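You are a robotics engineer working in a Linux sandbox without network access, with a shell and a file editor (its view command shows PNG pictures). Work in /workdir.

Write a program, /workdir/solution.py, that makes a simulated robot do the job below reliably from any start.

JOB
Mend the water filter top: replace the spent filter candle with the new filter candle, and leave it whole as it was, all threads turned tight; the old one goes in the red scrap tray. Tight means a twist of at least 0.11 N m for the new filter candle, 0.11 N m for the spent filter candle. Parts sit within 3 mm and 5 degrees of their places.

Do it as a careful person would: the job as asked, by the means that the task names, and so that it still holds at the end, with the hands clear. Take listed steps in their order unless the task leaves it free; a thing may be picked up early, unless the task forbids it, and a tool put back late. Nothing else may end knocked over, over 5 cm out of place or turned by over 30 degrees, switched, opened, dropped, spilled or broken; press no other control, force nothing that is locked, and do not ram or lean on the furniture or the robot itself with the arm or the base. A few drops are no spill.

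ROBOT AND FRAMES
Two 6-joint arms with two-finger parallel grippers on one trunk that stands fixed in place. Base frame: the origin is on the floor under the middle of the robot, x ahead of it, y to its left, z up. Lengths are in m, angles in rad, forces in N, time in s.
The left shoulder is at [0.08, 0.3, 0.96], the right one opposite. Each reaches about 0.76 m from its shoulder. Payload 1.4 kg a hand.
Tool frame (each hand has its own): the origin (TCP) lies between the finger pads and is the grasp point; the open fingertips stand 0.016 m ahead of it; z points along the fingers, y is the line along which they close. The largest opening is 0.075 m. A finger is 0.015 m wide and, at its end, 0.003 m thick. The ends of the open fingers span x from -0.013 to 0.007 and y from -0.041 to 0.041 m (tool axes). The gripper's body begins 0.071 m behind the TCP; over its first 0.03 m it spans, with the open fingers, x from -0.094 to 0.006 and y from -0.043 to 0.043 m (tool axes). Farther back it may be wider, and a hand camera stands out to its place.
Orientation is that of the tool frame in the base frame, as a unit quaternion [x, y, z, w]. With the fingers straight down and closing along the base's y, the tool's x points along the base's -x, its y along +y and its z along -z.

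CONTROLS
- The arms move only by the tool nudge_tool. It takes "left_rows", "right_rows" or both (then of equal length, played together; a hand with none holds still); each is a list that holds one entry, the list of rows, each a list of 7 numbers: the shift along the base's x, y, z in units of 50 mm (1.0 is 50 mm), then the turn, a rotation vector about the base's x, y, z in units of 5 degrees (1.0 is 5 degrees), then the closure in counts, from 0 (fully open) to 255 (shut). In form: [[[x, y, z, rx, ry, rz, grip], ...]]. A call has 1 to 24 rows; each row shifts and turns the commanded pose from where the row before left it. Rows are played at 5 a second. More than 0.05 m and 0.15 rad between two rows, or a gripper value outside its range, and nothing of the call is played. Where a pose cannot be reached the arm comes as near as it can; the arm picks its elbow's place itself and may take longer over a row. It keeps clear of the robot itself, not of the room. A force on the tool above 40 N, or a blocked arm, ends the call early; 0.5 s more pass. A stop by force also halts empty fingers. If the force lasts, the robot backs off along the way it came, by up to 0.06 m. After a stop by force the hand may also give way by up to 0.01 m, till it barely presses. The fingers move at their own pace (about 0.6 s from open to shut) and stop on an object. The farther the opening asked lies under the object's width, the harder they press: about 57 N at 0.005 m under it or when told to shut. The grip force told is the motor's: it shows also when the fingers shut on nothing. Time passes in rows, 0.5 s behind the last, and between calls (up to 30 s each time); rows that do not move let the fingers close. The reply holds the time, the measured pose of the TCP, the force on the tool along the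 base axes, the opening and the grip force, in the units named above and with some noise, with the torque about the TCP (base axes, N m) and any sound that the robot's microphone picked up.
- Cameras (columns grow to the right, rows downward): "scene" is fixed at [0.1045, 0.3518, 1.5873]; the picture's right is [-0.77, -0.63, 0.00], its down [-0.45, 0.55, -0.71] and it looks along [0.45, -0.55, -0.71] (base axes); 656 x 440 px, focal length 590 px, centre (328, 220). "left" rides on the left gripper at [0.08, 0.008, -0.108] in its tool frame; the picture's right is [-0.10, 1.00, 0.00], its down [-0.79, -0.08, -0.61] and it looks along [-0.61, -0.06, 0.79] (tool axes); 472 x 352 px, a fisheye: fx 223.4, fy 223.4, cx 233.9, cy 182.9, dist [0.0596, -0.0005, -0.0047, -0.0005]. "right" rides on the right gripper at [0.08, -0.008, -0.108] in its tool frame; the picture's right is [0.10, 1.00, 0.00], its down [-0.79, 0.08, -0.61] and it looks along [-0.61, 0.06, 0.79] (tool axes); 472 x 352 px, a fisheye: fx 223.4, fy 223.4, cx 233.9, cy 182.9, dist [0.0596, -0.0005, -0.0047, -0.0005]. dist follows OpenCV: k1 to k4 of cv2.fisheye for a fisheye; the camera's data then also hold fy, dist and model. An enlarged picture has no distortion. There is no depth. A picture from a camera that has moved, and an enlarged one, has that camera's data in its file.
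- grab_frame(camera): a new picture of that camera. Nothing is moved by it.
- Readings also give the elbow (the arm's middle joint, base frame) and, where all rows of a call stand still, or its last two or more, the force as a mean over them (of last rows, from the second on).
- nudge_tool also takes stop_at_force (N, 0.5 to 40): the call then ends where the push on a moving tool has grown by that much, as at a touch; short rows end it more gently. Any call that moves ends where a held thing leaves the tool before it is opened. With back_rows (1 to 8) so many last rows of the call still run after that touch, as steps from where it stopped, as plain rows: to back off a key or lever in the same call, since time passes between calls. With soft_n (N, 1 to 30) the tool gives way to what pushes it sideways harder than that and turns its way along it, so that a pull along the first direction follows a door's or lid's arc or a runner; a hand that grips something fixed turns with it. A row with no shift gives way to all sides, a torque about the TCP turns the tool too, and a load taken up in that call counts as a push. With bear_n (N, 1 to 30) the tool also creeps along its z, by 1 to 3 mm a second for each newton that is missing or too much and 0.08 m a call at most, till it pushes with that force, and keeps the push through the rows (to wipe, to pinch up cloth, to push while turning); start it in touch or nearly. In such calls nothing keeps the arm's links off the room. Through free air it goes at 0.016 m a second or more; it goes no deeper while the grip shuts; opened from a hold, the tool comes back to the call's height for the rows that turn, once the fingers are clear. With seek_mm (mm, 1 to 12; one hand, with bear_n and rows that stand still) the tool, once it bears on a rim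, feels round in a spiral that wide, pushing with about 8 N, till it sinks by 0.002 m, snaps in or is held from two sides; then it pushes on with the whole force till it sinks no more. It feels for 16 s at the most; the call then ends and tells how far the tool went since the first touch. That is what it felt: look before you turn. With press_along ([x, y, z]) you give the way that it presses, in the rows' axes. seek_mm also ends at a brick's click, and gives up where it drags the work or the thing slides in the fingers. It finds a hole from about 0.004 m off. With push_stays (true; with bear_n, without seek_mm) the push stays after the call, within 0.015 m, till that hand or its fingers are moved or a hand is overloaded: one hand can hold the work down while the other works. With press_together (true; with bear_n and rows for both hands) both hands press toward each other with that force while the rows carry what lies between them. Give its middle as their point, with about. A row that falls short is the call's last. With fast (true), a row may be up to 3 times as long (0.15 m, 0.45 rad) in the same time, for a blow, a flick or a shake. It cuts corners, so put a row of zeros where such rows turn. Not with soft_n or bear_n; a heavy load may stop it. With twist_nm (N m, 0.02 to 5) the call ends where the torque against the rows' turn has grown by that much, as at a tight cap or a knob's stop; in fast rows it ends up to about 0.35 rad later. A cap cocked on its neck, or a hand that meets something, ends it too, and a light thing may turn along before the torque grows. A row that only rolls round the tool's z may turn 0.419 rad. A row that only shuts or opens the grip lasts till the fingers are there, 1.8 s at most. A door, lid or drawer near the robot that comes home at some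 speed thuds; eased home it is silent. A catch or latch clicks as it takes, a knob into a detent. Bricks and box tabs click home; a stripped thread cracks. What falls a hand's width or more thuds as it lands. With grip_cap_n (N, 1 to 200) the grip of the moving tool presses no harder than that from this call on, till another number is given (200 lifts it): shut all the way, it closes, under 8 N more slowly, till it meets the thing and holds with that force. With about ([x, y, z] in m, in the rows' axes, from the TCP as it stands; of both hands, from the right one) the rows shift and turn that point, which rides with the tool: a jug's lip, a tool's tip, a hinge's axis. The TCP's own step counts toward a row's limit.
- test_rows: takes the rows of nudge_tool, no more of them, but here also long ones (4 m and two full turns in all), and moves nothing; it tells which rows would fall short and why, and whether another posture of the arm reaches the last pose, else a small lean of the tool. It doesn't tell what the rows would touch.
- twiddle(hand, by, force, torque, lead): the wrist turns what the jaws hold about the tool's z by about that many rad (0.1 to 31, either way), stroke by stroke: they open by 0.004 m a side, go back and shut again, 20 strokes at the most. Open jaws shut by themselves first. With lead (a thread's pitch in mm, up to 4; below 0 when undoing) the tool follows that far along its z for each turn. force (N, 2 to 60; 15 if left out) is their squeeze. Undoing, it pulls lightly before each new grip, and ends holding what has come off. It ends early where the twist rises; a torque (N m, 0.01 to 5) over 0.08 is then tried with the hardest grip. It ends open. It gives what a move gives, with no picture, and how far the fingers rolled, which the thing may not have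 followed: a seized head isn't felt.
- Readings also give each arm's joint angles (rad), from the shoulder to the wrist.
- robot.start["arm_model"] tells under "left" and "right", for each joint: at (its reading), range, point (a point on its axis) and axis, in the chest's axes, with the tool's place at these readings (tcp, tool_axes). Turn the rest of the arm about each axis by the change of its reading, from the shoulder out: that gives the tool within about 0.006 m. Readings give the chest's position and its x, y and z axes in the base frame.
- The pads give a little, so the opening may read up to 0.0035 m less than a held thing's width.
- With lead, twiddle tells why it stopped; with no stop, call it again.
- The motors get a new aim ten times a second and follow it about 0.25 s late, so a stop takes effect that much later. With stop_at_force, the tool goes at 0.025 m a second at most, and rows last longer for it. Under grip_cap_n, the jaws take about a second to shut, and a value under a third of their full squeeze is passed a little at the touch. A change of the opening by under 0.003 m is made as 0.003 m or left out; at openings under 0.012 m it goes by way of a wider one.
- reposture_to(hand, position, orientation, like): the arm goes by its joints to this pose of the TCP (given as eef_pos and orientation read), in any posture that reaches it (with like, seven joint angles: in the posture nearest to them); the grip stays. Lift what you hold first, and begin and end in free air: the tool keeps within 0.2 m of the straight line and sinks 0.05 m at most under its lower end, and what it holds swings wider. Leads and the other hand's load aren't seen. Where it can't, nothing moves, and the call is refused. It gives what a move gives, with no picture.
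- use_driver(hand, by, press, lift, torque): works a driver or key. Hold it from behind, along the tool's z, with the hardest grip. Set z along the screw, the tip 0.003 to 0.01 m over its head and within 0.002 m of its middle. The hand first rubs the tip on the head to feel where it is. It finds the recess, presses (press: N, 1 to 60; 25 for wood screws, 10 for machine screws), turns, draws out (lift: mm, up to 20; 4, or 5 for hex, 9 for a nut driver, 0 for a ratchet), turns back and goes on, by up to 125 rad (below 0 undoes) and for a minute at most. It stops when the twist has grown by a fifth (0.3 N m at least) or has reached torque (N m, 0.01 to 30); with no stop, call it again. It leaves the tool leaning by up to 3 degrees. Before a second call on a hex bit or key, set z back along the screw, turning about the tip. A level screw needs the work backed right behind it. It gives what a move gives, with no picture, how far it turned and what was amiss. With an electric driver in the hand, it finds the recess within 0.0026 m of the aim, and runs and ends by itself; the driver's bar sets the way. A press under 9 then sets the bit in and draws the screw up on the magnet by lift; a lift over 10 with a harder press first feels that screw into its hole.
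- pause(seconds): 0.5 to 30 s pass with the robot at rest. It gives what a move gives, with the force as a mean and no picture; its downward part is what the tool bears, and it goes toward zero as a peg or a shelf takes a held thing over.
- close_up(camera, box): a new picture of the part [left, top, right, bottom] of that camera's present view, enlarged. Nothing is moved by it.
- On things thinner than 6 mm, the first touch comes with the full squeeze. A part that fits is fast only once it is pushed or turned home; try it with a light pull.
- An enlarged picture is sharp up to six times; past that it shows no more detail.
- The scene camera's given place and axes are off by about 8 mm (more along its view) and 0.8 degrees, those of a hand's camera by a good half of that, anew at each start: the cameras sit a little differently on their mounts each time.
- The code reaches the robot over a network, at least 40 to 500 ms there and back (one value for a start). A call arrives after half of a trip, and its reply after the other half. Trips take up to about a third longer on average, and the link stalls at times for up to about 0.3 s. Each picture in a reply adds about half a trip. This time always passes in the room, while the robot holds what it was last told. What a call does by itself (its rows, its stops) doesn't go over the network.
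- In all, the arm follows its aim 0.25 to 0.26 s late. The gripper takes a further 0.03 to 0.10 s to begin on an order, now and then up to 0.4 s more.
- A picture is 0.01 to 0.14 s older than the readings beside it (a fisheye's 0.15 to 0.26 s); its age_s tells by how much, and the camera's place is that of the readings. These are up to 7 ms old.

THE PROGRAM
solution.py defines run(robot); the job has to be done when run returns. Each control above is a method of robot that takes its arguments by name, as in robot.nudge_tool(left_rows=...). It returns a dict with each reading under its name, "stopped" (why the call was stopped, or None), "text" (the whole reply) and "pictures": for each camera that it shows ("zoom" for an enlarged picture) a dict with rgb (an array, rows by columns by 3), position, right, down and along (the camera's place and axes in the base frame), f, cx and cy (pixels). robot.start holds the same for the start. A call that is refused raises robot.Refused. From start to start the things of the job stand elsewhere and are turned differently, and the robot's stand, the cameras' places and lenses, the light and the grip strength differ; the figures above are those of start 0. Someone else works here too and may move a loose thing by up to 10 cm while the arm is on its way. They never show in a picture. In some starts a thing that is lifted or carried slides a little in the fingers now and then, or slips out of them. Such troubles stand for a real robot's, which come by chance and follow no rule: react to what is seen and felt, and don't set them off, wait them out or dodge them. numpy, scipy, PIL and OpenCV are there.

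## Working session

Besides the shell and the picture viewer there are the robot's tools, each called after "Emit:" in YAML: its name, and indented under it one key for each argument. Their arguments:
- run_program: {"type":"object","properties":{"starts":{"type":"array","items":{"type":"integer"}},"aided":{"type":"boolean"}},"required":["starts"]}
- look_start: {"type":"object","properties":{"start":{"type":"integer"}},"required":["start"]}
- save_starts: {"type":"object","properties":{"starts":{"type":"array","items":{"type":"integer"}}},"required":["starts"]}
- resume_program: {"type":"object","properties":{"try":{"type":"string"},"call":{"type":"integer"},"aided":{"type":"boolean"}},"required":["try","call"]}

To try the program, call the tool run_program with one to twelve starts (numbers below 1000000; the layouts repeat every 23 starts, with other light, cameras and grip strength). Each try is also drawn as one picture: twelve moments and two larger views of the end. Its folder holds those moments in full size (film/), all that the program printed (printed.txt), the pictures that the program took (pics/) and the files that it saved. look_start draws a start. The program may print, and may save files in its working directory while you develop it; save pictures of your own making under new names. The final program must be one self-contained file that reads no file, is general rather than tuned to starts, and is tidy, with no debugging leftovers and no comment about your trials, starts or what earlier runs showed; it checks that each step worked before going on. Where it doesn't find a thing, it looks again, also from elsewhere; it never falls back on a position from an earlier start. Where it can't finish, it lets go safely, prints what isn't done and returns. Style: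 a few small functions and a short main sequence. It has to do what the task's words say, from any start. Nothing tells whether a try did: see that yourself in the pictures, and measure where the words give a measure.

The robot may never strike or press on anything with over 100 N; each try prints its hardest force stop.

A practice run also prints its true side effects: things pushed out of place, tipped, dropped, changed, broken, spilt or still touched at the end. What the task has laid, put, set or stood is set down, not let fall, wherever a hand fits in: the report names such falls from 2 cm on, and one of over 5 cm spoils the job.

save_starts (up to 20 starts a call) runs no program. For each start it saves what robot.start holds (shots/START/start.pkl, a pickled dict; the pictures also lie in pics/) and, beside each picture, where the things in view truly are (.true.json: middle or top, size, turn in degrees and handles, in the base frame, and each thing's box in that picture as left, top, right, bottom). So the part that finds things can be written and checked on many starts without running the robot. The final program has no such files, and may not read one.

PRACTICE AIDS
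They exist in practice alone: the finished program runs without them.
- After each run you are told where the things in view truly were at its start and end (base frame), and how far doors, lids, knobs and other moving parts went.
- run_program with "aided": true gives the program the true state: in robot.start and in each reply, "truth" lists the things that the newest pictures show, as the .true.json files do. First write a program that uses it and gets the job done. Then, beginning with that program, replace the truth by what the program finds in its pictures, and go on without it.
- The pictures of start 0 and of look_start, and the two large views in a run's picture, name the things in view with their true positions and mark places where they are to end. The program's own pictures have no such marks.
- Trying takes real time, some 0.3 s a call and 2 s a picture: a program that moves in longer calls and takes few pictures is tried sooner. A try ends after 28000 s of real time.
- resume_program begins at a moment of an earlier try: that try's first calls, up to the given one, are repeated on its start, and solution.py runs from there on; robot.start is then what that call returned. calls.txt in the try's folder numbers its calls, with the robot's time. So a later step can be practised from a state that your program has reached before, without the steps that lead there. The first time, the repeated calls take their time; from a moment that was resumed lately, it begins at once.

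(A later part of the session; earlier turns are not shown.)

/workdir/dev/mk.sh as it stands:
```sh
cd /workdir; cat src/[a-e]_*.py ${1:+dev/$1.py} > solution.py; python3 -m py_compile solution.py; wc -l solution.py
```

```bash
cd /workdir && cat src/c_vision.py src/d_parts.py
```

```text
# ---------------------------------------------------------------- pictures

class View:
    """A hand camera's picture with the camera's pose."""

    def __init__(self, picture, camera):
        self.camera = camera
        self.rgb = np.asarray(picture["rgb"])
        self.focus, self.centre = picture["f"], np.array([picture["cx"], picture["cy"]])
        self.lens = np.poly1d([c for k in picture["dist"][::-1] for c in (k, 0)] + [1, 0])
        self.smooth = cv2.GaussianBlur(self.rgb.astype(np.float32), (0, 0), 0.6)
        self.usable = np.ones(self.rgb.shape[:2], np.uint8)
        v, u = np.indices(self.usable.shape)
        self.usable[np.hypot(u - self.centre[0], v - self.centre[1]) > 1.1 * self.focus] = 0
        self.usable[[0, 1, -2, -1]] = self.usable[:, [0, 1, -2, -1]] = 0

    def pixels(self, points):
        """Project points given in the camera's frame."""
        off_axis = norm(points[..., :2])[..., None] + 1e-12
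        angle = np.minimum(np.arctan2(off_axis, points[..., 2:]), 1.6)
        return self.centre + self.focus * self.lens(angle) * points[..., :2] / off_axis

    def rays(self, pixels):
        """Directions, in the board's frame, that pixels look along."""
        flat = (np.asarray(pixels, float) - self.centre) / self.focus
        angles = np.linspace(0, 1.6, 400)
        angle = np.interp(norm(flat), self.lens(angles), angles)[..., None]
        return np.concatenate([np.sin(angle) * unit(flat), np.cos(angle)], -1) @ self.camera[:3, :3].T

    def on_level(self, pixels, height):
        rays = self.rays(pixels)
        return self.camera[:3, 3] + rays * ((height - self.camera[2, 3]) / np.minimum(rays[..., 2:], -0.05))

    def sample(self, pixels):
        flat = pixels.reshape(-1, pixels.shape[-2], 2).astype(np.float32)
        colours = cv2.remap(self.smooth, flat, None, cv2.INTER_LINEAR, None, cv2.BORDER_REPLICATE)
        return colours.reshape(*pixels.shape[:-1], 3)

    def sees(self, pixels):
        return map_coordinates(self.usable, [pixels[..., 1], pixels[..., 0]], order=0) > 0

    def cover(self, corners):
        """Leave out the pixels within a polygon."""
        corners = [corners.round().astype(np.int32)]
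        cv2.fillPoly(self.usable, corners, 0)
        cv2.polylines(self.usable, corners, True, 0, 6)

    def across(self, points, along):
        """Pixels of edge points (camera's frame) and the picture's directions across the edge."""
        pixels = self.pixels(points)
        along = unit(self.pixels(points + 1e-4 * along) - pixels)
        return pixels, along[..., ::-1] * [1, -1]

    def edges(self, pixels, across, contrast, reach):
        """The strongest step of the expected kind within `reach` pixels of each point."""
        offsets = np.arange(-reach - 1.5, reach + 1.6, 0.5)
        colours = self.sample(pixels[:, None] + offsets[:, None] * across[:, None])
        strength = strength_of(colours[:, 4:], colours[:, :-4], contrast[:, None])
        offsets, index = offsets[2:-2], np.arange(len(pixels))
        best = np.argmax((strength * (1 - 0.4 * (offsets / reach) ** 2))[:, 1:-1], 1) + 1
        left, peak, right = (strength[index, best + k] for k in (-1, 0, 1))
        shift = offsets[best] + np.clip(0.25 * (left - right) / np.minimum(left - 2 * peak + right, -1e-6), -0.7, 0.7)
        found = pixels + shift[:, None] * across
        return found, (peak > 0.025) & (abs(shift) <= reach) & self.sees(found)


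def tint(rgb):
    """Brightness, blue against yellow and green against red; light and shade change only the first."""
    logs = np.log(rgb + 12)
    return logs @ np.array([[0.15, -0.5, -1], [0.15, -0.5, 1], [0.15, 1, 0]], np.float32)


def strength_of(left, right, contrast):
    """The size of a step of colour, weighted by how well it agrees with the expected contrast."""
    agreement = (unit(tint(left) - tint(right)) * contrast).sum(-1) + 0.3 * ~contrast.any(-1)
    return norm(left - right) / np.sqrt(60 * (left + right + 60).sum(-1)) * np.clip(0.35 + agreement, 0, 1)


def polyline(corners, contrast, count):
    """Edge samples, each a row of place, direction and the contrast of its left to its right."""
    parts = (np.arange(count)[:, None] + 0.5) / count
    return np.vstack([np.c_[a + parts * (b - a), np.tile(np.r_[unit(b - a), contrast], (count, 1))]
                      for a, b in zip(corners, corners[1:])])


def fit(view, outline, place, doubt, reaches, start=0.0):
    """Pull an outline onto the picture's edges.

    place(x) is the thing's pose in the camera's frame, where x has the mean zero and the
    covariance `doubt`; outline(eye) gives its edge samples as seen from a point of its frame.
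    Each round looks for edges within its reach (pixels), the first one at x = start.
    Returns x, its covariance and the share of the outline that lies on edges.
    """
    x, prior, share = start + np.zeros(len(doubt)), np.linalg.cholesky(inv(doubt)).T, 0.0
    for reach in reaches:
        T = place(x)
        samples = outline(inv(T)[:3, 3])
        pixels, across = view.across(apply(T, samples[:, :3]), samples[:, 3:6] @ T[:3, :3].T)
        found, good = view.edges(pixels, across, samples[:, 6:], reach)
        if good.sum() < 8:
            return x, doubt, 0.0
        slack = max(0.5, reach / 5)

        def misses(x):
            return ((view.pixels(apply(place(x), samples[good, :3])) - found[good]) * across[good]).sum(1)

        def cost(x):
            miss = misses(x) / slack
            return np.r_[np.sign(miss) * np.sqrt(np.log1p(miss ** 2)), prior @ x]

        result = least_squares(cost, x, x_scale=np.sqrt(np.diag(doubt)), max_nfev=12)
        x = result.x
        share = (abs(misses(x)) < 1).sum() / max(view.sees(pixels).sum(), 30)
    return x, inv(result.jac.T @ result.jac), share


# ---------------------------------------------------------------- calibration

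FINGER_Z = np.array([16.3, 12.3, 6.3, 0.3, -9.7, -19.7, -29.7]) / 1000
FINGER_BACK_X = np.array([-4.7, -8.3, -13.8, -18.6, -24.8, -31.6, -37.9]) / 1000
FINGER_THICK = np.array([2.6, 3.4, 4.4, 5.5, 7.2, 11.2, 15.4]) / 1000
FINGER_FRONT_X = 0.0063


def finger_corners(gap):
    """Both fingers' outlines in the tool's frame, as the hand's camera sees them."""
    inner = np.c_[FINGER_BACK_X, np.full(7, gap / 2), FINGER_Z]
    outer = np.c_[np.full(7, FINGER_FRONT_X), gap / 2 + FINGER_THICK, FINGER_Z]
    finger = np.vstack([inner[::-1], [FINGER_FRONT_X, gap / 2, FINGER_Z[0]], outer])
    return finger, finger[::-1] * [1, -1, 1]


def hide_hand(view, arm):
    """Leave out the pixels that the hand itself covers."""
    for finger, side in zip(finger_corners(arm.gap()), (1, -1)):
        root = [[FINGER_FRONT_X, side * (arm.gap() / 2 + 0.036), -0.071], [-0.065, side * arm.gap() / 2, -0.071]]
        view.cover(view.pixels(apply(inv(arm.mount), np.vstack([finger, root[::side]]))))
    body = np.linspace([-0.06, -0.08, -0.06], [-0.06, 0.08, -0.06], 9)
    view.cover(np.vstack([view.pixels(apply(inv(arm.mount), body)), [[420, 270], [420, 360], [50, 360], [50, 270]]]))
    return view


def calibrate_mount(arm, view):
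    """Find the camera's place on the hand from where it shows the fingers."""
    samples = np.vstack([polyline(finger, (1, 0, 0), 3) for finger in finger_corners(arm.gap())])
    x, _, share = fit(view, lambda eye: samples, lambda x: inv(pose(x) @ arm.mount),
                      np.eye(3) * 0.005 ** 2, (16, 10, 6, 3, 2))
    if share > 0.7:
        arm.mount = pose(x) @ arm.mount
    return share > 0.7


def find_board(arm, view):
    """Rough calibration: try many places of the board against the blue top around it."""
    rng = np.random.default_rng(0)
    samples = BOARD.outline(UP)[::2]
    outward = np.cross(samples[:, 3:6], UP)
    mean = np.zeros(6)
    spread = np.r_[np.minimum(np.sqrt(np.diag(arm.doubt)[6:]), [0.1, 0.15, 0.004]), 0.05, 0.05, 0.06]
    for width in (0.04, 0.03, 0.025, 0.02, 0.015, 0.012):
        tries = mean + spread * rng.standard_normal((2500, 6))
        turns = Rotation.from_rotvec(tries[:, 3:]).as_matrix() @ view.camera[:3, :3]
        rim = samples[:, :3] - tries[:, None, :3] - view.camera[:3, 3]
        inside, outside = (view.pixels((rim + side * width * outward) @ turns) for side in (-1, 1))
        change = np.clip(tint(view.sample(outside)) - tint(view.sample(inside)), -0.5, 0.5)[..., 1]
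        best = tries[np.argsort(-(change * view.sees(inside) * view.sees(outside)).sum(1))[:40]]
        mean, spread = best.mean(0), best.std(0) * 1.2
    goal = stepped(view.camera, mean) @ inv(arm.mount)
    wrist = np.linalg.solve(arm.chain(arm.joints())[1][3:, 3:], mean[3:])
    arm.errors = arm.errors + np.r_[0, 0, 0, wrist, 0, 0, 0]
    arm.errors[6:] += step(arm.where(), goal)[:3]


def calibrate_joints(arm, view):
    """Improve the joint offsets and the board's place from the board's edges."""
    play = np.diag(np.repeat([0.002, 0.35 * DEG], 3) ** 2)
    x, doubt, share = fit(view, BOARD.outline,
                          lambda x: inv(stepped(arm.where(arm.known + x[:9]), x[9:]) @ arm.mount),
                          block_diag(arm.doubt, play), (20, 12, 7, 4, 2, 2), np.r_[arm.errors - arm.known, np.zeros(6)])
    if share > 0.5:
        arm.errors = arm.known = arm.known + x[:9]
        arm.doubt = doubt[:9, :9]
    return share > 0.5


# ---------------------------------------------------------------- the things

BLACK, CREAM, PLAIN = (-1, 0, 0), (0.9, 0, 0.4), (0, 0, 0)  # contrasts, as tint() gives them; plain takes any
GREEN, BLUE, RED, WOOD = (-0.3, 0, 0.9), (0, 1, 0), (-0.3, 0, -0.95), (0, -1, 0)
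PAD = pose((0.002, 0, -0.008))  # the tool's pose from the middle of the pads


def cross2(u, v):
    return u[..., 0] * v[..., 1] - u[..., 1] * v[..., 0]


def grip_at(height, lean):
    """The tool's pose in a part's frame, with the pads at that height (mm) and the fingers leant (degrees)."""
    return pointing(height / 1000 * UP, 0, lean * DEG) @ PAD


class Box:
    """A rectangular thing with its origin below the middle of its top, which lies at `height`."""

    def __init__(self, name, size, height, colour):
        self.name, self.size, self.height, self.colour = name, np.array(size), height, colour
        self.radius, self.least = norm(self.size[:2]) / 2, 0.6

    def outline(self, eye):
        corners = np.array([[1, 1, 0], [-1, 1, 0], [-1, -1, 0], [1, -1, 0], [1, 1, 0]]) * self.size / 2
        sides = []
        for a, b in zip(corners, corners[1:]):
            level = (self.height - self.size[2] * ((eye - (a + b) / 2) @ (a + b) > 0)) * UP
            sides.append(polyline([a + level, b + level], self.colour, 40))
        return np.vstack(sides)


class Part:
    """A round part. Its profile runs from the middle of its foot, the origin, to the middle of its
    top: radius and height in mm, and the colour of the face that begins there. `seat` is its height
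    in the chamber, `entry` the height over that at which it is lined up, `width` its width at the
    grip, `least` the share of its outline that has to show."""

    def __init__(self, name, profile, grip=None, width=0, seat=0, entry=0, least=0.7):
        self.name, self.grip, self.least = name, grip, least
        self.width, self.seat, self.entry = np.array([width, seat, entry]) / 1000
        self.corners = np.array([corner[:2] for corner in profile]) / 1000
        self.colours = np.array([corner[2] for corner in profile[:-1]], float)
        self.radius, self.height = self.corners.max(0)

    def plumbed(self, at):
        """The standing part's pose set upright about its upper end, which a picture places best."""
        upper = 0.8 * self.height * UP
        return pose(apply(at, upper) - upper, turn_of(at) * UP)

    def hides(self, points, eye):
        """Which of the points lie behind the part."""
        ray = points[:, None] + np.geomspace(0.002, 0.2, 14)[:, None] * unit(eye - points)[:, None]
        ray = np.dstack([norm(ray[..., :2]), ray[..., 2]])[:, :, None]
        a, b, c, d = ray[:, :-1], ray[:, 1:], self.corners[:-1], self.corners[1:]
        return ((cross2(b - a, c - a) * cross2(b - a, d - a) < 0)
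                & (cross2(d - c, a - c) * cross2(d - c, b - c) < 0)).any((1, 2))

    def outline(self, eye):
        """Samples of the edges that show from the eye: rims, creases and flanks."""
        away, toward = norm(eye[:2]) + 1e-9, np.arctan2(eye[1], eye[0])
        slopes = unit(np.diff(self.corners, axis=0))
        level = cross2([0, eye[2]] - self.corners[:-1], slopes)
        samples = []
        for k, (corner, slope, colour) in enumerate(zip(self.corners, slopes, self.colours)):
            if slope[1] * away > abs(level[k]):
                spread = np.arccos(-level[k] / (slope[1] * away))
                ends = self.corners[k:k + 2]
                for side in (1, -1):
                    flank = [circle(*end, toward + side * spread) for end in ends[::side]]
                    samples.append(polyline(flank, colour, int(norm(ends[1] - ends[0]) / 0.003) + 1))
            if k:
                angles = np.linspace(-np.pi, np.pi, int(20 + 700 * corner[0]), endpoint=False)
                before, after = (slopes[j, 1] * away * np.cos(angles) + level[j] > 0 for j in (k - 1, k))
                contrast = np.outer(after, colour) - np.outer(before, self.colours[k - 1])
                rim = (before != after) & (cross2(slopes[k - 1], slope) > 0)
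                crease = before & after & (contrast.any(1) | (slopes[k - 1] @ slope < 0.3))
                along = circle(1, 0, toward + angles + np.pi / 2)
                samples.append(np.c_[circle(*corner, toward + angles), along, unit(contrast)][rim | crease])
        samples = np.vstack(samples)
        return samples[~self.hides(samples[:, :3], eye)]


def circle(radius, height, angle):
    return np.stack(np.broadcast_arrays(radius * np.cos(angle), radius * np.sin(angle), height), -1)


def candle_of(name, width):
    return Part(name, [(0, 0, BLACK), (5.8, 0, BLACK), (5.8, 9.3, BLACK), (28.5, 9.3, BLACK), (28.5, 16.7, BLACK),
                       (26.4, 16.7, PLAIN), (26.4, 56.5, PLAIN), (23.2, 64, PLAIN), (12, 67.9, PLAIN), (0, 69.1)],
                grip_at(53, 20), width, seat=13.5, entry=15, least=0.55)


BOARD = Box("work board", (0.34, 0.88, 0.012), 0, WOOD)
TRAY = Box("scrap tray", (0.15, 0.1, 0.025), 0.03, RED)
CHAMBER = Part("chamber",
               [(0, 0, PLAIN), (84.6, 0, PLAIN), (84.6, 121.7, PLAIN), (83.6, 121.7, PLAIN), (83.6, 11, PLAIN),
                (29, 11, BLACK), (29, 22.6, BLACK), (9.4, 22.6, (-1.5, 0, 0)), (0, 15)], least=0.45)
LID = Part("lid",
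           [(0, 0, PLAIN), (92, 0, PLAIN), (92, 8.6, PLAIN), (45, 28, PLAIN), (10.8, 31, BLACK),
            (12.6, 36.6, BLACK), (12.6, 47.2, BLACK), (10, 49.8, BLACK), (0, 49.8)],
           grip_at(43.5, 30), width=25.3, seat=117, entry=14)
DISH = Part("strainer dish",
            [(0, 0, CREAM), (75, 0, CREAM), (80, 17.5, CREAM), (88.9, 17.5, CREAM), (88.9, 18.6, CREAM),
             (77.7, 18.6, CREAM), (74.2, 1, CREAM), (25, 1, CREAM), (25, 18.5, CREAM), (23.3, 18.6, GREEN),
             (23.3, 30, GREEN), (20.8, 34.8, GREEN), (16.5, 34.8, (-0.3, 0, 0)), (0, 34.8)],
            grip_at(17, 30), width=52.8, seat=105, entry=10, least=0.62)
CAGE = Part("candle cage",
            [(0, 0, BLUE), (33.6, 0, BLUE), (33.6, 78.1, BLUE), (10.7, 78.1, BLUE), (10.7, 94, BLUE), (0, 94)],
            grip_at(90, 30), width=20.8, seat=10, entry=28)
SPENT, FRESH = candle_of("spent candle", 52), candle_of("new candle", 50.7)


# ---------------------------------------------------------------- finding them

SAFE = 0.2  # a hand at this height clears everything on the board
RUN_UP = np.array([1.5, 0, 0, 0, 1.5, 1.5]) * DEG  # takes up the play of the unloaded joints the same way at each look


def refine(view, thing, guess, doubt=None, reaches=(12, 8, 5, 3, 2)):
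    """A thing's pose near a guess that is good to `doubt` (mm, degrees), and the share of its outline seen."""
    if doubt is None:
        plumb = abs(guess[2, :3])
        doubt = np.r_[5 - 2 * plumb, (1 + 9 * (plumb > 0.9)) * [1, 1, 0.01 if isinstance(thing, Part) else 1]]
    seen = inv(view.camera) @ guess
    x, _, share = fit(view, thing.outline, lambda x: seen @ pose(x[:3], x[3:]),
                      np.diag((doubt * np.repeat([0.001, DEG], 3)) ** 2), reaches)
    return guess @ pose(x[:3], x[3:]), share


def clearest(fits):
    return max(fits, key=lambda found: found[1])


def square(half, pitch):
    """Level shifts on a grid."""
    line = np.arange(-half, half + 1) * pitch
    return np.array([(x, y, 0) for x in line for y in line])


def search(view, thing, guesses):
    """Slide each guess over a small level square and refine those that meet the picture's edges best."""
    shifts, ranked = square(4, 0.005), []
    for guess in guesses:
        seen = inv(view.camera) @ guess
        samples = thing.outline(inv(seen)[:3, 3])
        samples = samples[::len(samples) // 60 + 1]
        points = apply(seen, samples[:, :3]) + (shifts @ view.camera[:3, :3])[:, None]
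        pixels, across = view.across(points, samples[:, 3:6] @ seen[:3, :3].T)
        strength = strength_of(view.sample(pixels + 2.5 * across), view.sample(pixels - 2.5 * across), samples[:, 6:])
        scores = (np.minimum(strength, 0.3) * view.sees(pixels)).mean(1)
        ranked.append((scores.max(), stepped(guess, shifts[scores.argmax()])))
    best = [guess for _, guess in sorted(ranked, key=lambda entry: -entry[0])[:5]]
    found = [refine(view, thing, guess, reaches=(8, 5, 3, 2)) for guess in best]
    return clearest(found + [refine(view, thing, guesses[0], reaches=(5, 3, 2))])


def hide_load(view, arm):
    """Leave out the pixels that the part in the hand covers."""
    if arm.load:
        points = np.vstack([circle(*corner, np.arange(36) * 10 * DEG) for corner in arm.load.corners])
        pixels = view.pixels(apply(inv(arm.hold @ arm.mount), points))
        view.cover(cv2.convexHull(pixels.astype(np.float32)))
    return view


def viewpoint(arm, point, turn=0.0):
    """A tool pose from which the camera sees a point well, past what the hand holds."""
    facing, level = arm.heading(point) + turn, clear_height(arm)
    for lean in np.arange(10, 60, 4) * DEG:
        if arm.load:
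            foot = (-0.35 * lean, -0.1, level - arm.hold[2, 3] - point[2])
            goal = pose(point, facing * UP) @ pose(foot) @ arm.hold
        else:
            goal = pointing(point, facing, lean) @ pose((-0.01, 0, -max(0.13, (level - point[2]) / np.cos(lean))))
        if arm.room(goal) > 0.05:
            break
    return goal


def look_from(arm, goal):
    travel(arm, arm.placed(arm.solve(goal, arm.rest)[0] - RUN_UP))
    arm.move(goal)
    return hide_load(arm.look(), arm)


def find(arm, thing, guesses, confirm=True):
    """Look for a thing at its likely poses, then farther round them and from other places."""
    for aside in (0, 0, 0), (0, -0.12, 0), (0, 0.12, 0), (-0.12, 0, 0):
        aim = apply(guesses[0], thing.height * UP) + aside
        view = look_from(arm, viewpoint(arm, aim))
        for shifts in square(0, 0), square(3, 0.045):
            at, share = search(view, thing, [stepped(guess, shift) for guess in guesses for shift in shifts])
            if share > thing.least:
                far = norm(apply(at, thing.height * UP) - aim) > 0.05
                return find(arm, thing, [at], False) if far and confirm else at
    raise Trouble(f"the {thing.name} is not to be found")
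```

```bash
cd /workdir && cat src/e_job.py
```

```text
# ---------------------------------------------------------------- handling

LYING, TIPPED = 94.5 * DEG, 22 * DEG  # a loose candle rests on its side, or on its stub and the edge of its foot
MIDDLE = FRESH.height / 2 * UP
ASIDE = np.array([(0, 0, 0), (2, 0, 0), (-2, 0, 0), (0, 2, 0), (0, -2, 0)]) / 1000  # tried in turn where a part sticks


def upright(arm, point, turn=0.0):
    """The pose of a standing part that faces away from the arm's shoulder."""
    return pose(point, (arm.heading(point) + turn) * UP)


def resting(point, heading, tilt=LYING):
    """The pose of a candle that rests with its middle over a point and its dome toward the heading."""
    height = ((FRESH.corners - MIDDLE[1:]) @ [np.sin(tilt), -np.cos(tilt)]).max()
    return pose(point + height * UP, heading * UP) @ pose(turn=(0, tilt, 0)) @ pose(-MIDDLE)


def all_round(point, *tilts):
    return [resting(point, turn, tilt) for turn in np.arange(0, 360, 20) * DEG for tilt in tilts]


def over(thing, at, places):
    """Whether a pose lies over a thing."""
    return norm(step(places[thing], at)[:2]) < 0.75 * thing.radius


def clear_height(arm):
    """The tool's height at which the hand and its load pass over the chamber."""
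    return max(0.155, arm.load.seat + 0.065) + arm.load.grip[2, 3] if arm.load else SAFE


def travel(arm, goal, **options):
    """Go up, gently at first, then across and down."""
    start = arm.placed(arm.target)
    level = clear_height(arm) if norm(step(start, goal)[:2]) > 0.08 else max(start[2, 3], goal[2, 3])
    rise, fall = level - start[2, 3], level - goal[2, 3]
    up = [raised(start, rise * share) for share in (0.1, 0.3, 1)] if rise > 0.01 else []
    across = [raised(goal, fall)] if fall > 0.01 else []
    arm.move(*up, *across, goal, **options)


def opening_for(part):
    return max(part.width + 0.013, 0.05)


def close_on(arm, part, at, grip):
    """Grip a part; the fingers bring it into the plane between them."""
    arm.move(at @ grip, pace=0.5, within=0.0013)
    arm.jaws(0)
    if abs(arm.gap() - part.width) > 0.003:
        raise Trouble(f"the fingers missed the {part.name}")
    arm.load, arm.hold = part, stepped(grip, step(grip, inv(at) @ arm.where()) * [1, 0, 1, 0, 1, 0])


def pick(arm, part, at, grip, away=0.04 * UP):
    """Stop short of a part, look where it is, and grip it."""
    arm.jaws(opening_for(part))
    for _ in range(3):
        travel(arm, stepped(at @ grip, away), within=0.003)
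        seen, share = search(arm.look(), part, [at])
        if share < 0.6 * part.least:
            raise Trouble(f"the {part.name} is not where it was")
        shift = step(at, seen)[:3]
        at = seen if abs(at[2, 2]) < 0.5 else stepped(at, shift)
        if norm(shift) < 0.008:
            break
    close_on(arm, part, at, grip)
    return at


def take(arm, part, places):
    """Find a standing part and grip it, unless it is in the hand."""
    if not arm.load:
        places[part] = find(arm, part, [upright(arm, places[part][:3, 3])])
        places[part] = pick(arm, part, upright(arm, places[part][:3, 3]), part.grip)


def check_hold(arm):
    """Measure how the part sits in the fingers, along which it may have slid; returns the rest of the picture."""
    part, view = arm.load, arm.look()
    if abs(arm.gap() - part.width) > 0.004:
        raise Trouble(f"the {part.name} has left the fingers")
    swing = 0.7 if part in (SPENT, FRESH) else 3  # a candle's outline hardly shows its lean
    guesses = [stepped(arm.carried(), slide * arm.where()[:3, 2]) for slide in (0, 0.007, 0.014)]
    at, share = clearest(refine(view, part, guess, (3, 1, 4, 0.7, swing, 0.1)) for guess in guesses)
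    if share > 0.6 * part.least:
        arm.hold = inv(at) @ arm.where()
    return hide_load(view, arm)


def hover(arm, goal, height):
    travel(arm, raised(goal, height) @ arm.hold, within=0.003)
    return check_hold(arm)


def insert(arm, goal):
    """Line the held part up and lower it till it is just over its goal; tells whether it got there."""
    tool = raised(goal, 0.0015) @ arm.hold
    arm.move(raised(tool, arm.load.entry), pace=0.5, within=0.0015)
    arm.push(tool, pace=0.25)
    miss = step(tool, arm.where())
    if miss[2] < 0.008 and norm(miss[:2]) > 0.001:
        arm.move(raised(tool, max(miss[2], 0)), within=0.0012, tries=3)
    return miss[2] < 0.008


def let_go(arm, away=0.045 * UP):
    opening = opening_for(arm.load) if arm.load else min(arm.gap() + 0.013, OPEN)
    here, arm.load = arm.where(), None
    arm.jaws(opening)
    arm.move(stepped(here, away), pace=0.6)


def set_down(arm, goal, places):
    """Lower the held part till it rests, let go and see that it stays."""
    part, tool = arm.load, goal @ arm.hold
    arm.move(raised(tool, 0.015), pace=0.5, within=0.004)
    arm.push(raised(tool, -0.001), pace=0.25, press=1)
    arm.relax()
    places[part] = arm.carried()
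    let_go(arm)
    places[part], share = refine(arm.look(), part, places[part], (5, 5, 4, 3, 3, 0.1))
    if share < 0.6 * part.least:
        raise Trouble(f"the {part.name} has not stayed where it was put")


def free_spot(arm, part, places, wish):
    """The level spot nearest to the wish that has room round it and is easy to reach."""
    spots = square(50, 0.01) + [0, round(wish[1], 2), 0]
    beside = abs(spots[:, 1]) > BOARD.size[1] / 2 + part.radius + 0.012
    spots[beside, 2] = -BOARD.size[2]
    free = (beside | (abs(spots[:, 1]) < BOARD.size[1] / 2 - 0.025)) & (abs(spots[:, 0] + 0.025) < 0.12)
    free &= norm(spots[:, :2] - arm.shoulder()) > 0.27
    for thing, at in places.items():
        if thing is not part:
            free &= norm(spots[:, :2] - at[:2, 3]) > thing.radius + part.radius + 0.015
    for spot in sorted(spots[free], key=lambda spot: norm(spot - wish)):
        if arm.room(upright(arm, spot) @ part.grip) > 0.12:
            return spot
    raise Trouble(f"there is no room for the {part.name}")


def set_aside(arm, places):
    """Stand the held part beside the chamber."""
    goal = upright(arm, free_spot(arm, arm.load, places, places[CHAMBER][:3, 3] + PARKING.get(arm.load, (0, 0.3, 0))))
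    hover(arm, goal, 0.025)
    set_down(arm, goal, places)


def line_up(arm, thing, places):
    """Hold a candle over a thing and look at both; returns the point of the board under the thing's middle."""
    view = hover(arm, upright(arm, places[thing][:3, 3]), 0.1)
    at, share = search(view, thing, [places[thing]])
    if share < thing.least:
        raise Trouble(f"the {thing.name} is not where it was")
    return footprint(at)[:3, 3]


# ---------------------------------------------------------------- turning the candle

STROKES = 6  # half turns that the thread takes
TIGHT = 0.15  # N m, with a margin over what is asked


def headings(start, end):
    return np.linspace(start, end, int(abs(end - start) / 8) + 2)[1:] * DEG


def twist(arm, axis, start, end, press):
    """Turn the held candle, pressing down so that the chamber stays; returns the torque that bends the wrist."""
    arm.push(*[upright(arm, axis, turn) @ arm.hold for turn in headings(start, end)], press=press)
    return abs(arm.target - arm.joints())[5] * STIFFNESS[5]


def regrip(arm, axis, start, end):
    """Open, swing back round the standing candle and grip it again."""
    part, arm.load = arm.load, None
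    arm.relax()
    arm.jaws(opening_for(part))
    arm.move(*[upright(arm, axis, turn) @ part.grip for turn in headings(start, end)])
    close_on(arm, part, upright(arm, axis, end * DEG), part.grip)


def comes_off(arm, axis):
    """Pull lightly at the candle, and lift it if it feels free; set it back unless the chamber is seen to stay."""
    arm.relax()
    here, sag, chamber = arm.where(), arm.sag, pose(axis * [1, 1, 0])
    arm.push(raised(here, 0.014), pace=0.4)
    arm.call("pause", seconds=0.5)
    if arm.read("contact_force")[2] > -4.5:
        arm.move(raised(here, 0.04), pace=0.4, within=0.003)
        view = hide_load(arm.look(), arm)
        seen, _ = clearest(search(view, CHAMBER, [raised(chamber, rise)]) for rise in (0, 0.04))
        if seen[2, 3] < 0.02:
            return True
    arm.sag = sag
    arm.push(here, pace=0.4)
    return False


# ---------------------------------------------------------------- the steps

PARKING = {LID: (-0.14, -0.34, 0), DISH: (-0.11, -0.15, 0), CAGE: (-0.14, 0, 0)}  # wished for, from the chamber
COVERS = DISH, LID  # these can shift on the chamber's rim, so they are centred by sight
SIDE_GRIPS = [grip_at(36, lean) for lean in (115, 107)]
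TRAY_FLOOR = 0.004 * UP
END_FOR_END = pose(0.072 * UP, (np.pi, 0, 0))
MEETING = pose((0.42, 0, 0.93), (40 * DEG, 0, 0)) @ pose(turn=-75 * DEG * UP)  # the candle's pose, base frame


def calibrate(arm, places, other):
    """Learn the camera's place on the hand, the joints' offsets and the board's place."""
    travel(other, other.home(outward=0.12))
    travel(arm, arm.home())
    if places:
        arm.errors = arm.known = np.r_[np.zeros(6), other.errors[6:]]
        arm.doubt = np.diag(np.r_[JOINT_DOUBT, 0.012, 0.012, 0.004] ** 2)
    calibrate_mount(arm, arm.look(hide=False))
    find_board(arm, arm.look())
    seen = 0
    for x, y, turn in (-0.12, 0.15, 0), (-0.06, 0.33, 60), (-0.06, 0.33, -60):
        goal = viewpoint(arm, arm.mirror * (x, y, 0), arm.mirror[1] * turn * DEG) @ pose(-0.04 * UP)
        seen += calibrate_joints(arm, look_from(arm, goal))
    if seen < 2:
        raise Trouble("the work board is not to be made out")


def survey(arm, places):
    """Find the tray, and the filter top by its lid."""
    places[TRAY] = footprint(find(arm, TRAY, [pose((0, 0.05, 0), turn * UP) for turn in np.arange(0, 180, 12) * DEG]))
    places[CHAMBER] = footprint(find(arm, LID, [pose((0, -BOARD.size[1] / 4, LID.seat))]))


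def take_out(arm, places, seats, part):
    """Grip a part; the first time, note how its seat lies to the chamber, as seen from afar and from close by."""
    if part in seats:
        return take(arm, part, places)
    seen = part.plumbed(find(arm, part, [upright(arm, places[CHAMBER][:3, 3] + part.seat * UP)]))
    if part is LID or norm(step(places[CHAMBER], seen)[:2]) > 0.006:
        places[CHAMBER] = footprint(seen)
    places[part] = pick(arm, part, upright(arm, seen[:3, 3]), part.grip)
    if norm(step(seen, places[part])[:2]) > 0.012:
        raise Trouble(f"the {part.name} has been moved")
    middle = footprint(seen) if part in COVERS else places[CHAMBER]
    seats[part] = [step(middle, at)[:3] for at in (seen, places[part])]


def lift_out(arm, places, seats, part):
    """Lift a part off its seat and stand it beside the chamber."""
    take_out(arm, places, seats, part)
    set_aside(arm, places)


def unscrew(arm, places, seats):
    """Undo the spent candle, half a turn at a time, till it comes off."""
    begun = SPENT in seats
    take_out(arm, places, seats, SPENT)
    seats[FRESH] = seats[SPENT]
    axis, start, press = footprint(places[SPENT])[:3, 3] + SPENT.seat * UP, 0, 12
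    for stroke in range(2 * STROKES):
        if stroke or not begun:
            press = 12 if twist(arm, axis, start, 90, press) > TIGHT else 2
        if (begun or stroke >= STROKES) and comes_off(arm, axis):
            return arm.move(upright(arm, axis + 0.06 * UP) @ arm.hold)
        axis, start = axis + min(0.001, SPENT.seat + 0.006 - axis[2]) * UP, -90
        regrip(arm, axis, 90, -90)
    raise Trouble("the spent candle does not come off")


def scrap(arm, places):
    """Put the spent candle in the tray, and see that it is there."""
    if arm.load or over(CHAMBER, places[SPENT], places):
        take(arm, SPENT, places)
        stand_in_tray(arm, places)
    else:
        gather_fallen(arm, places)
    places[TRAY] = footprint(find(arm, TRAY, [places[TRAY]]))
    if not over(TRAY, places[SPENT] @ pose(MIDDLE), places):
        raise Trouble("the spent candle is not in the tray")


def stand_in_tray(arm, places):
    """Set the candle down leaning as it will rest: sideways, or toward the robot where the tray is far."""
    places[TRAY] = footprint(find(arm, TRAY, [places[TRAY]]))
    point = line_up(arm, TRAY, places) + TRAY_FLOOR
    for turn in np.arange(90, 181, 15) * DEG:
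        goal = resting(point, arm.heading(point) + turn, TIPPED) @ pose(turn=-turn * UP)
        if arm.room(raised(goal, 0.05) @ arm.hold) > 0:
            break
    arm.move(raised(goal, 0.05) @ arm.hold, within=0.006)
    set_down(arm, goal, places)


def gather_fallen(arm, places):
    """Look where the spent candle has got to, and bring it to the tray unless it is there."""
    at = places[SPENT] = find(arm, SPENT, all_round(footprint(places[SPENT])[:3, 3], LYING, TIPPED))
    if over(TRAY, at @ pose(MIDDLE), places):
        return
    if at[2, 2] > 0.5:
        pick(arm, SPENT, at @ pose(turn=turn_of(inv(at) @ upright(arm, at[:3, 3])) * UP), SPENT.grip)
        return stand_in_tray(arm, places)
    room, at, grip = max(best_grip(arm, at), best_grip(arm, at, END_FOR_END), key=lambda option: option[0])
    if room < -0.2:
        raise Trouble("the spent candle lies out of reach")
    at = pick(arm, SPENT, at, grip, 0.05 * UP)
    goal = stepped(at, step(footprint(at @ pose(MIDDLE)), places[TRAY])[:3] + TRAY_FLOOR)
    hover(arm, goal, 0.05)
    set_down(arm, goal, places)


def best_grip(arm, at, flip=np.eye(4)):
    """The side grip on a lying candle that leaves the joints most room: that room, the candle's pose, the grip."""
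    options = []
    for spin in 0, 15, -15:
        for grip in SIDE_GRIPS:
            spun = at @ pose(turn=spin * DEG * UP)
            room = arm.room(spun @ flip @ grip, raised(spun @ flip @ grip, 0.045))
            options.append((min(room, 0.25) - abs(spin) / 200, spun, flip @ grip))
    return max(options, key=lambda option: option[0])


def lay_down(arm, places):
    """Lay the new candle on the board so that it is easy to pick up again."""
    spot = free_spot(arm, FRESH, places, np.array([-0.01, 0.3, 0]))
    goals = [resting(spot, arm.heading(spot) + turn * DEG) for turn in (80, -80, 95, -95)]
    goal = max(goals, key=lambda goal: min(arm.room(goal @ arm.hold), best_grip(arm, goal)[0]))
    arm.move(raised(arm.where(), 0.05), pace=0.6)
    arm.move(*arm.swing(raised(goal, 0.05) @ arm.hold))
    set_down(arm, goal, places)


def fetch(arm, places):
    """Pick up the new candle with the camera at its stub's end; turn it round first where that is out of reach."""
    for _ in range(3):
        point = apply(places[FRESH], MIDDLE) * [1, 1, 0] if FRESH in places else np.array([0, 0.28, 0])
        places[FRESH] = find(arm, FRESH, all_round(point, LYING))
        room, at, grip = best_grip(arm, places[FRESH])
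        if room > 0.01:
            pick(arm, FRESH, at, grip, 0.05 * UP)
            return arm.move(raised(arm.where(), 0.06), pace=0.6)
        pick(arm, FRESH, *best_grip(arm, places[FRESH], END_FOR_END)[1:], 0.05 * UP)
        lay_down(arm, places)
    raise Trouble("the new candle lies out of reach")


def hand_over(taker, places, giver):
    """The right hand takes the new candle by its dome, with its fingers across those of the left."""
    if not giver.load:
        fetch(giver, places)
    giver.move(*giver.swing(pose(giver.errors[6:]) @ MEETING @ giver.hold), within=0.004)
    check_hold(giver)
    at = giver.carried() @ pose(turn=90 * DEG * UP)
    taker.move(*taker.swing(stepped(at @ FRESH.grip, 0.08 * at[:3, 2])))
    pick(taker, FRESH, at, FRESH.grip, 0.035 * at[:3, 2])
    let_go(giver, -0.07 * giver.where()[:3, 2])
    giver.move(*giver.swing(giver.home()))
    taker.move(*taker.swing(viewpoint(taker, places[CHAMBER][:3, 3] + CHAMBER.height * UP)))


def start_thread(arm, places, other):
    """Set the new candle's stub into the hole and give a quarter turn, till a pull shows that the thread has taken."""
    if not arm.load and FRESH in places and over(CHAMBER, places[FRESH], places):
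        take(arm, FRESH, places)
        if not comes_off(arm, places[FRESH][:3, 3]):
            return let_go(arm, 0.03 * UP)
    elif not arm.load:
        hand_over(arm, places, other)
    places[CHAMBER] = footprint(find(arm, CHAMBER, [places[CHAMBER]]))
    for aside in ASIDE:
        seat = line_up(arm, CHAMBER, places) + FRESH.seat * UP
        axis = seat + aside + 0.006 * UP
        if insert(arm, upright(arm, axis)):
            twist(arm, axis, 0, -90, press=5)
            if not comes_off(arm, seat):
                places[FRESH] = upright(arm, axis)
                return let_go(arm, 0.03 * UP)
    raise Trouble("the thread of the new candle does not take")


def tighten(arm, places):
    """Screw the candle down, the last of it in small steps, till the torque has grown and stays so."""
    take(arm, FRESH, places)
    axis, start, torques = footprint(places[FRESH])[:3, 3] + (FRESH.seat + 0.005) * UP, 0, []
    for stroke in range(2 * STROKES):
        size = start + 90 if stroke < STROKES - 1 else 9
        for end in range(start - size, -91, -size):
            torques.append(twist(arm, axis, end + size, end, press=5))
            tight = min(np.median(torques), 0.08) + TIGHT
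            if torques[-1] > tight and twist(arm, axis, end, end - 3, press=10) > tight:
                arm.relax()
                return let_go(arm, 0.03 * UP)
        axis, start = axis - min(0.001, axis[2] - FRESH.seat) * UP, 90
        regrip(arm, axis, -90, 90)
    raise Trouble("the new candle does not get tight")


def follow_chamber(arm, places, seats, top):
    """Look where the chamber stands now, by the part that is uppermost in it; a loose part counts for less."""
    expected = upright(arm, places[CHAMBER][:3, 3] + seats[top][0])
    places[top] = top.plumbed(find(arm, top, [expected]))
    shift = step(expected, places[top])[:3] * [1, 1, 0]
    weight = 1 if norm(shift) > 0.004 else {FRESH: 1, CAGE: 0.5, DISH: 0}[top]
    places[CHAMBER] = stepped(places[CHAMBER], weight * shift)


def seat_part(arm, places, goal):
    if not any(insert(arm, stepped(goal, aside)) for aside in ASIDE):
        raise Trouble(f"the {arm.load.name} does not go down")
    places[arm.load] = arm.carried()
    let_go(arm)


def put_back(arm, places, seats, part, below):
    """Bring a part back over the one below it, and shift it till it sits in the middle."""
    if arm.load or over(CHAMBER, places[part], places):
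        lift_out(arm, places, seats, part)
    follow_chamber(arm, places, seats, below)
    take(arm, part, places)
    seat, goal = (upright(arm, places[CHAMBER][:3, 3] + offset) for offset in seats[part])
    hover(arm, goal, max(0.04, 0.1 - part.seat))
    for leeway in np.linspace(0.0012, 0.0024, 7) if part in COVERS else (0.004, 0.005):
        if not arm.load:
            pick(arm, part, upright(arm, places[part][:3, 3]), part.grip)
        seat_part(arm, places, goal)
        places[part] = find(arm, part, [seat])
        miss = step(part.plumbed(places[part]), seat)
        if norm(miss[:2]) < leeway and abs(miss[2]) < 0.005 and norm(places[part][:2, 2]) < 4.5 * DEG:
            return
        goal[:2, 3] += 0.7 * np.clip(miss[:2], -0.005, 0.005)
    raise Trouble(f"the {part.name} does not sit right")


def back_off(arm, places):
    """After a failed step: lift a part that is under way, and let go of anything else."""
    part = arm.load
    under_way = part and norm(step(places[part], arm.carried())[:3]) > 0.012
    if under_way and abs(arm.gap() - part.width) < 0.004:
        return arm.move(raised(arm.where(), 0.03), pace=0.5)
    if under_way:
        at = footprint(arm.carried())
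        places[part] = raised(places[CHAMBER], part.seat) if over(CHAMBER, at, places) else at
    if part or arm.grip == 255:
        let_go(arm)


def attempt(task, arms, places):
    for tries_left in 2, 1, 0:
        try:
            return task()
        except Trouble as trouble:
            print(trouble)
            for arm in arms:
                back_off(arm, places)
            if not tries_left:
                raise


def withdraw(arm, places):
    """Set down what the hand still holds, and take the hand away."""
    try:
        if arm.load:
            (lay_down if arm.side == "left" else set_aside)(arm, places)
        travel(arm, arm.home())
    except Trouble as trouble:
        print(f"The {arm.side} hand is not clear: {trouble}")


def run(robot):
    readings, places, seats = dict(robot.start), {}, {}
    right, left = arms = Arm(robot, "right", readings), Arm(robot, "left", readings)
    steps = [
        ("set up the right arm", calibrate, right, left),
        ("find the filter top", survey, right),
        ("take off the lid", lift_out, right, seats, LID),
        ("take out the dish", lift_out, right, seats, DISH),
        ("take out the cage", lift_out, right, seats, CAGE),
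        ("unscrew the spent candle", unscrew, right, seats),
        ("put it in the scrap tray", scrap, right),
        ("set up the left arm", calibrate, left, right),
        ("fit the new candle", start_thread, right, left),
        ("screw it tight", tighten, right),
        ("put back the cage", put_back, right, seats, CAGE, FRESH),
        ("put back the dish", put_back, right, seats, DISH, CAGE),
        ("put back the lid", put_back, right, seats, LID, DISH),
    ]
    try:
        while steps:
            _, task, arm, *more = steps[0]
            attempt(lambda: task(arm, places, *more), arms, places)
            del steps[0]
    except Trouble as trouble:
        print(f"Stopped: {trouble}. Not done:", "; ".join(name for name, *_ in steps))
    for arm in arms:
        withdraw(arm, places)
```

```bash
cd /workdir && bash dev/mk.sh && cp -r src src_022 && grep -n "truth\|open(\|import " solution.py && tail -5 solution.py
```

```text
1156 solution.py
7:import cv2
8:import numpy as np
9:from scipy.linalg import block_diag
10:from scipy.ndimage import map_coordinates
11:from scipy.optimize import least_squares, lsq_linear
12:from scipy.spatial.transform import Rotation
            del steps[0]
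    except Trouble as trouble:
        print(f"Stopped: {trouble}. Not done:", "; ".join(name for name, *_ in steps))
    for arm in arms:
        withdraw(arm, places)
```

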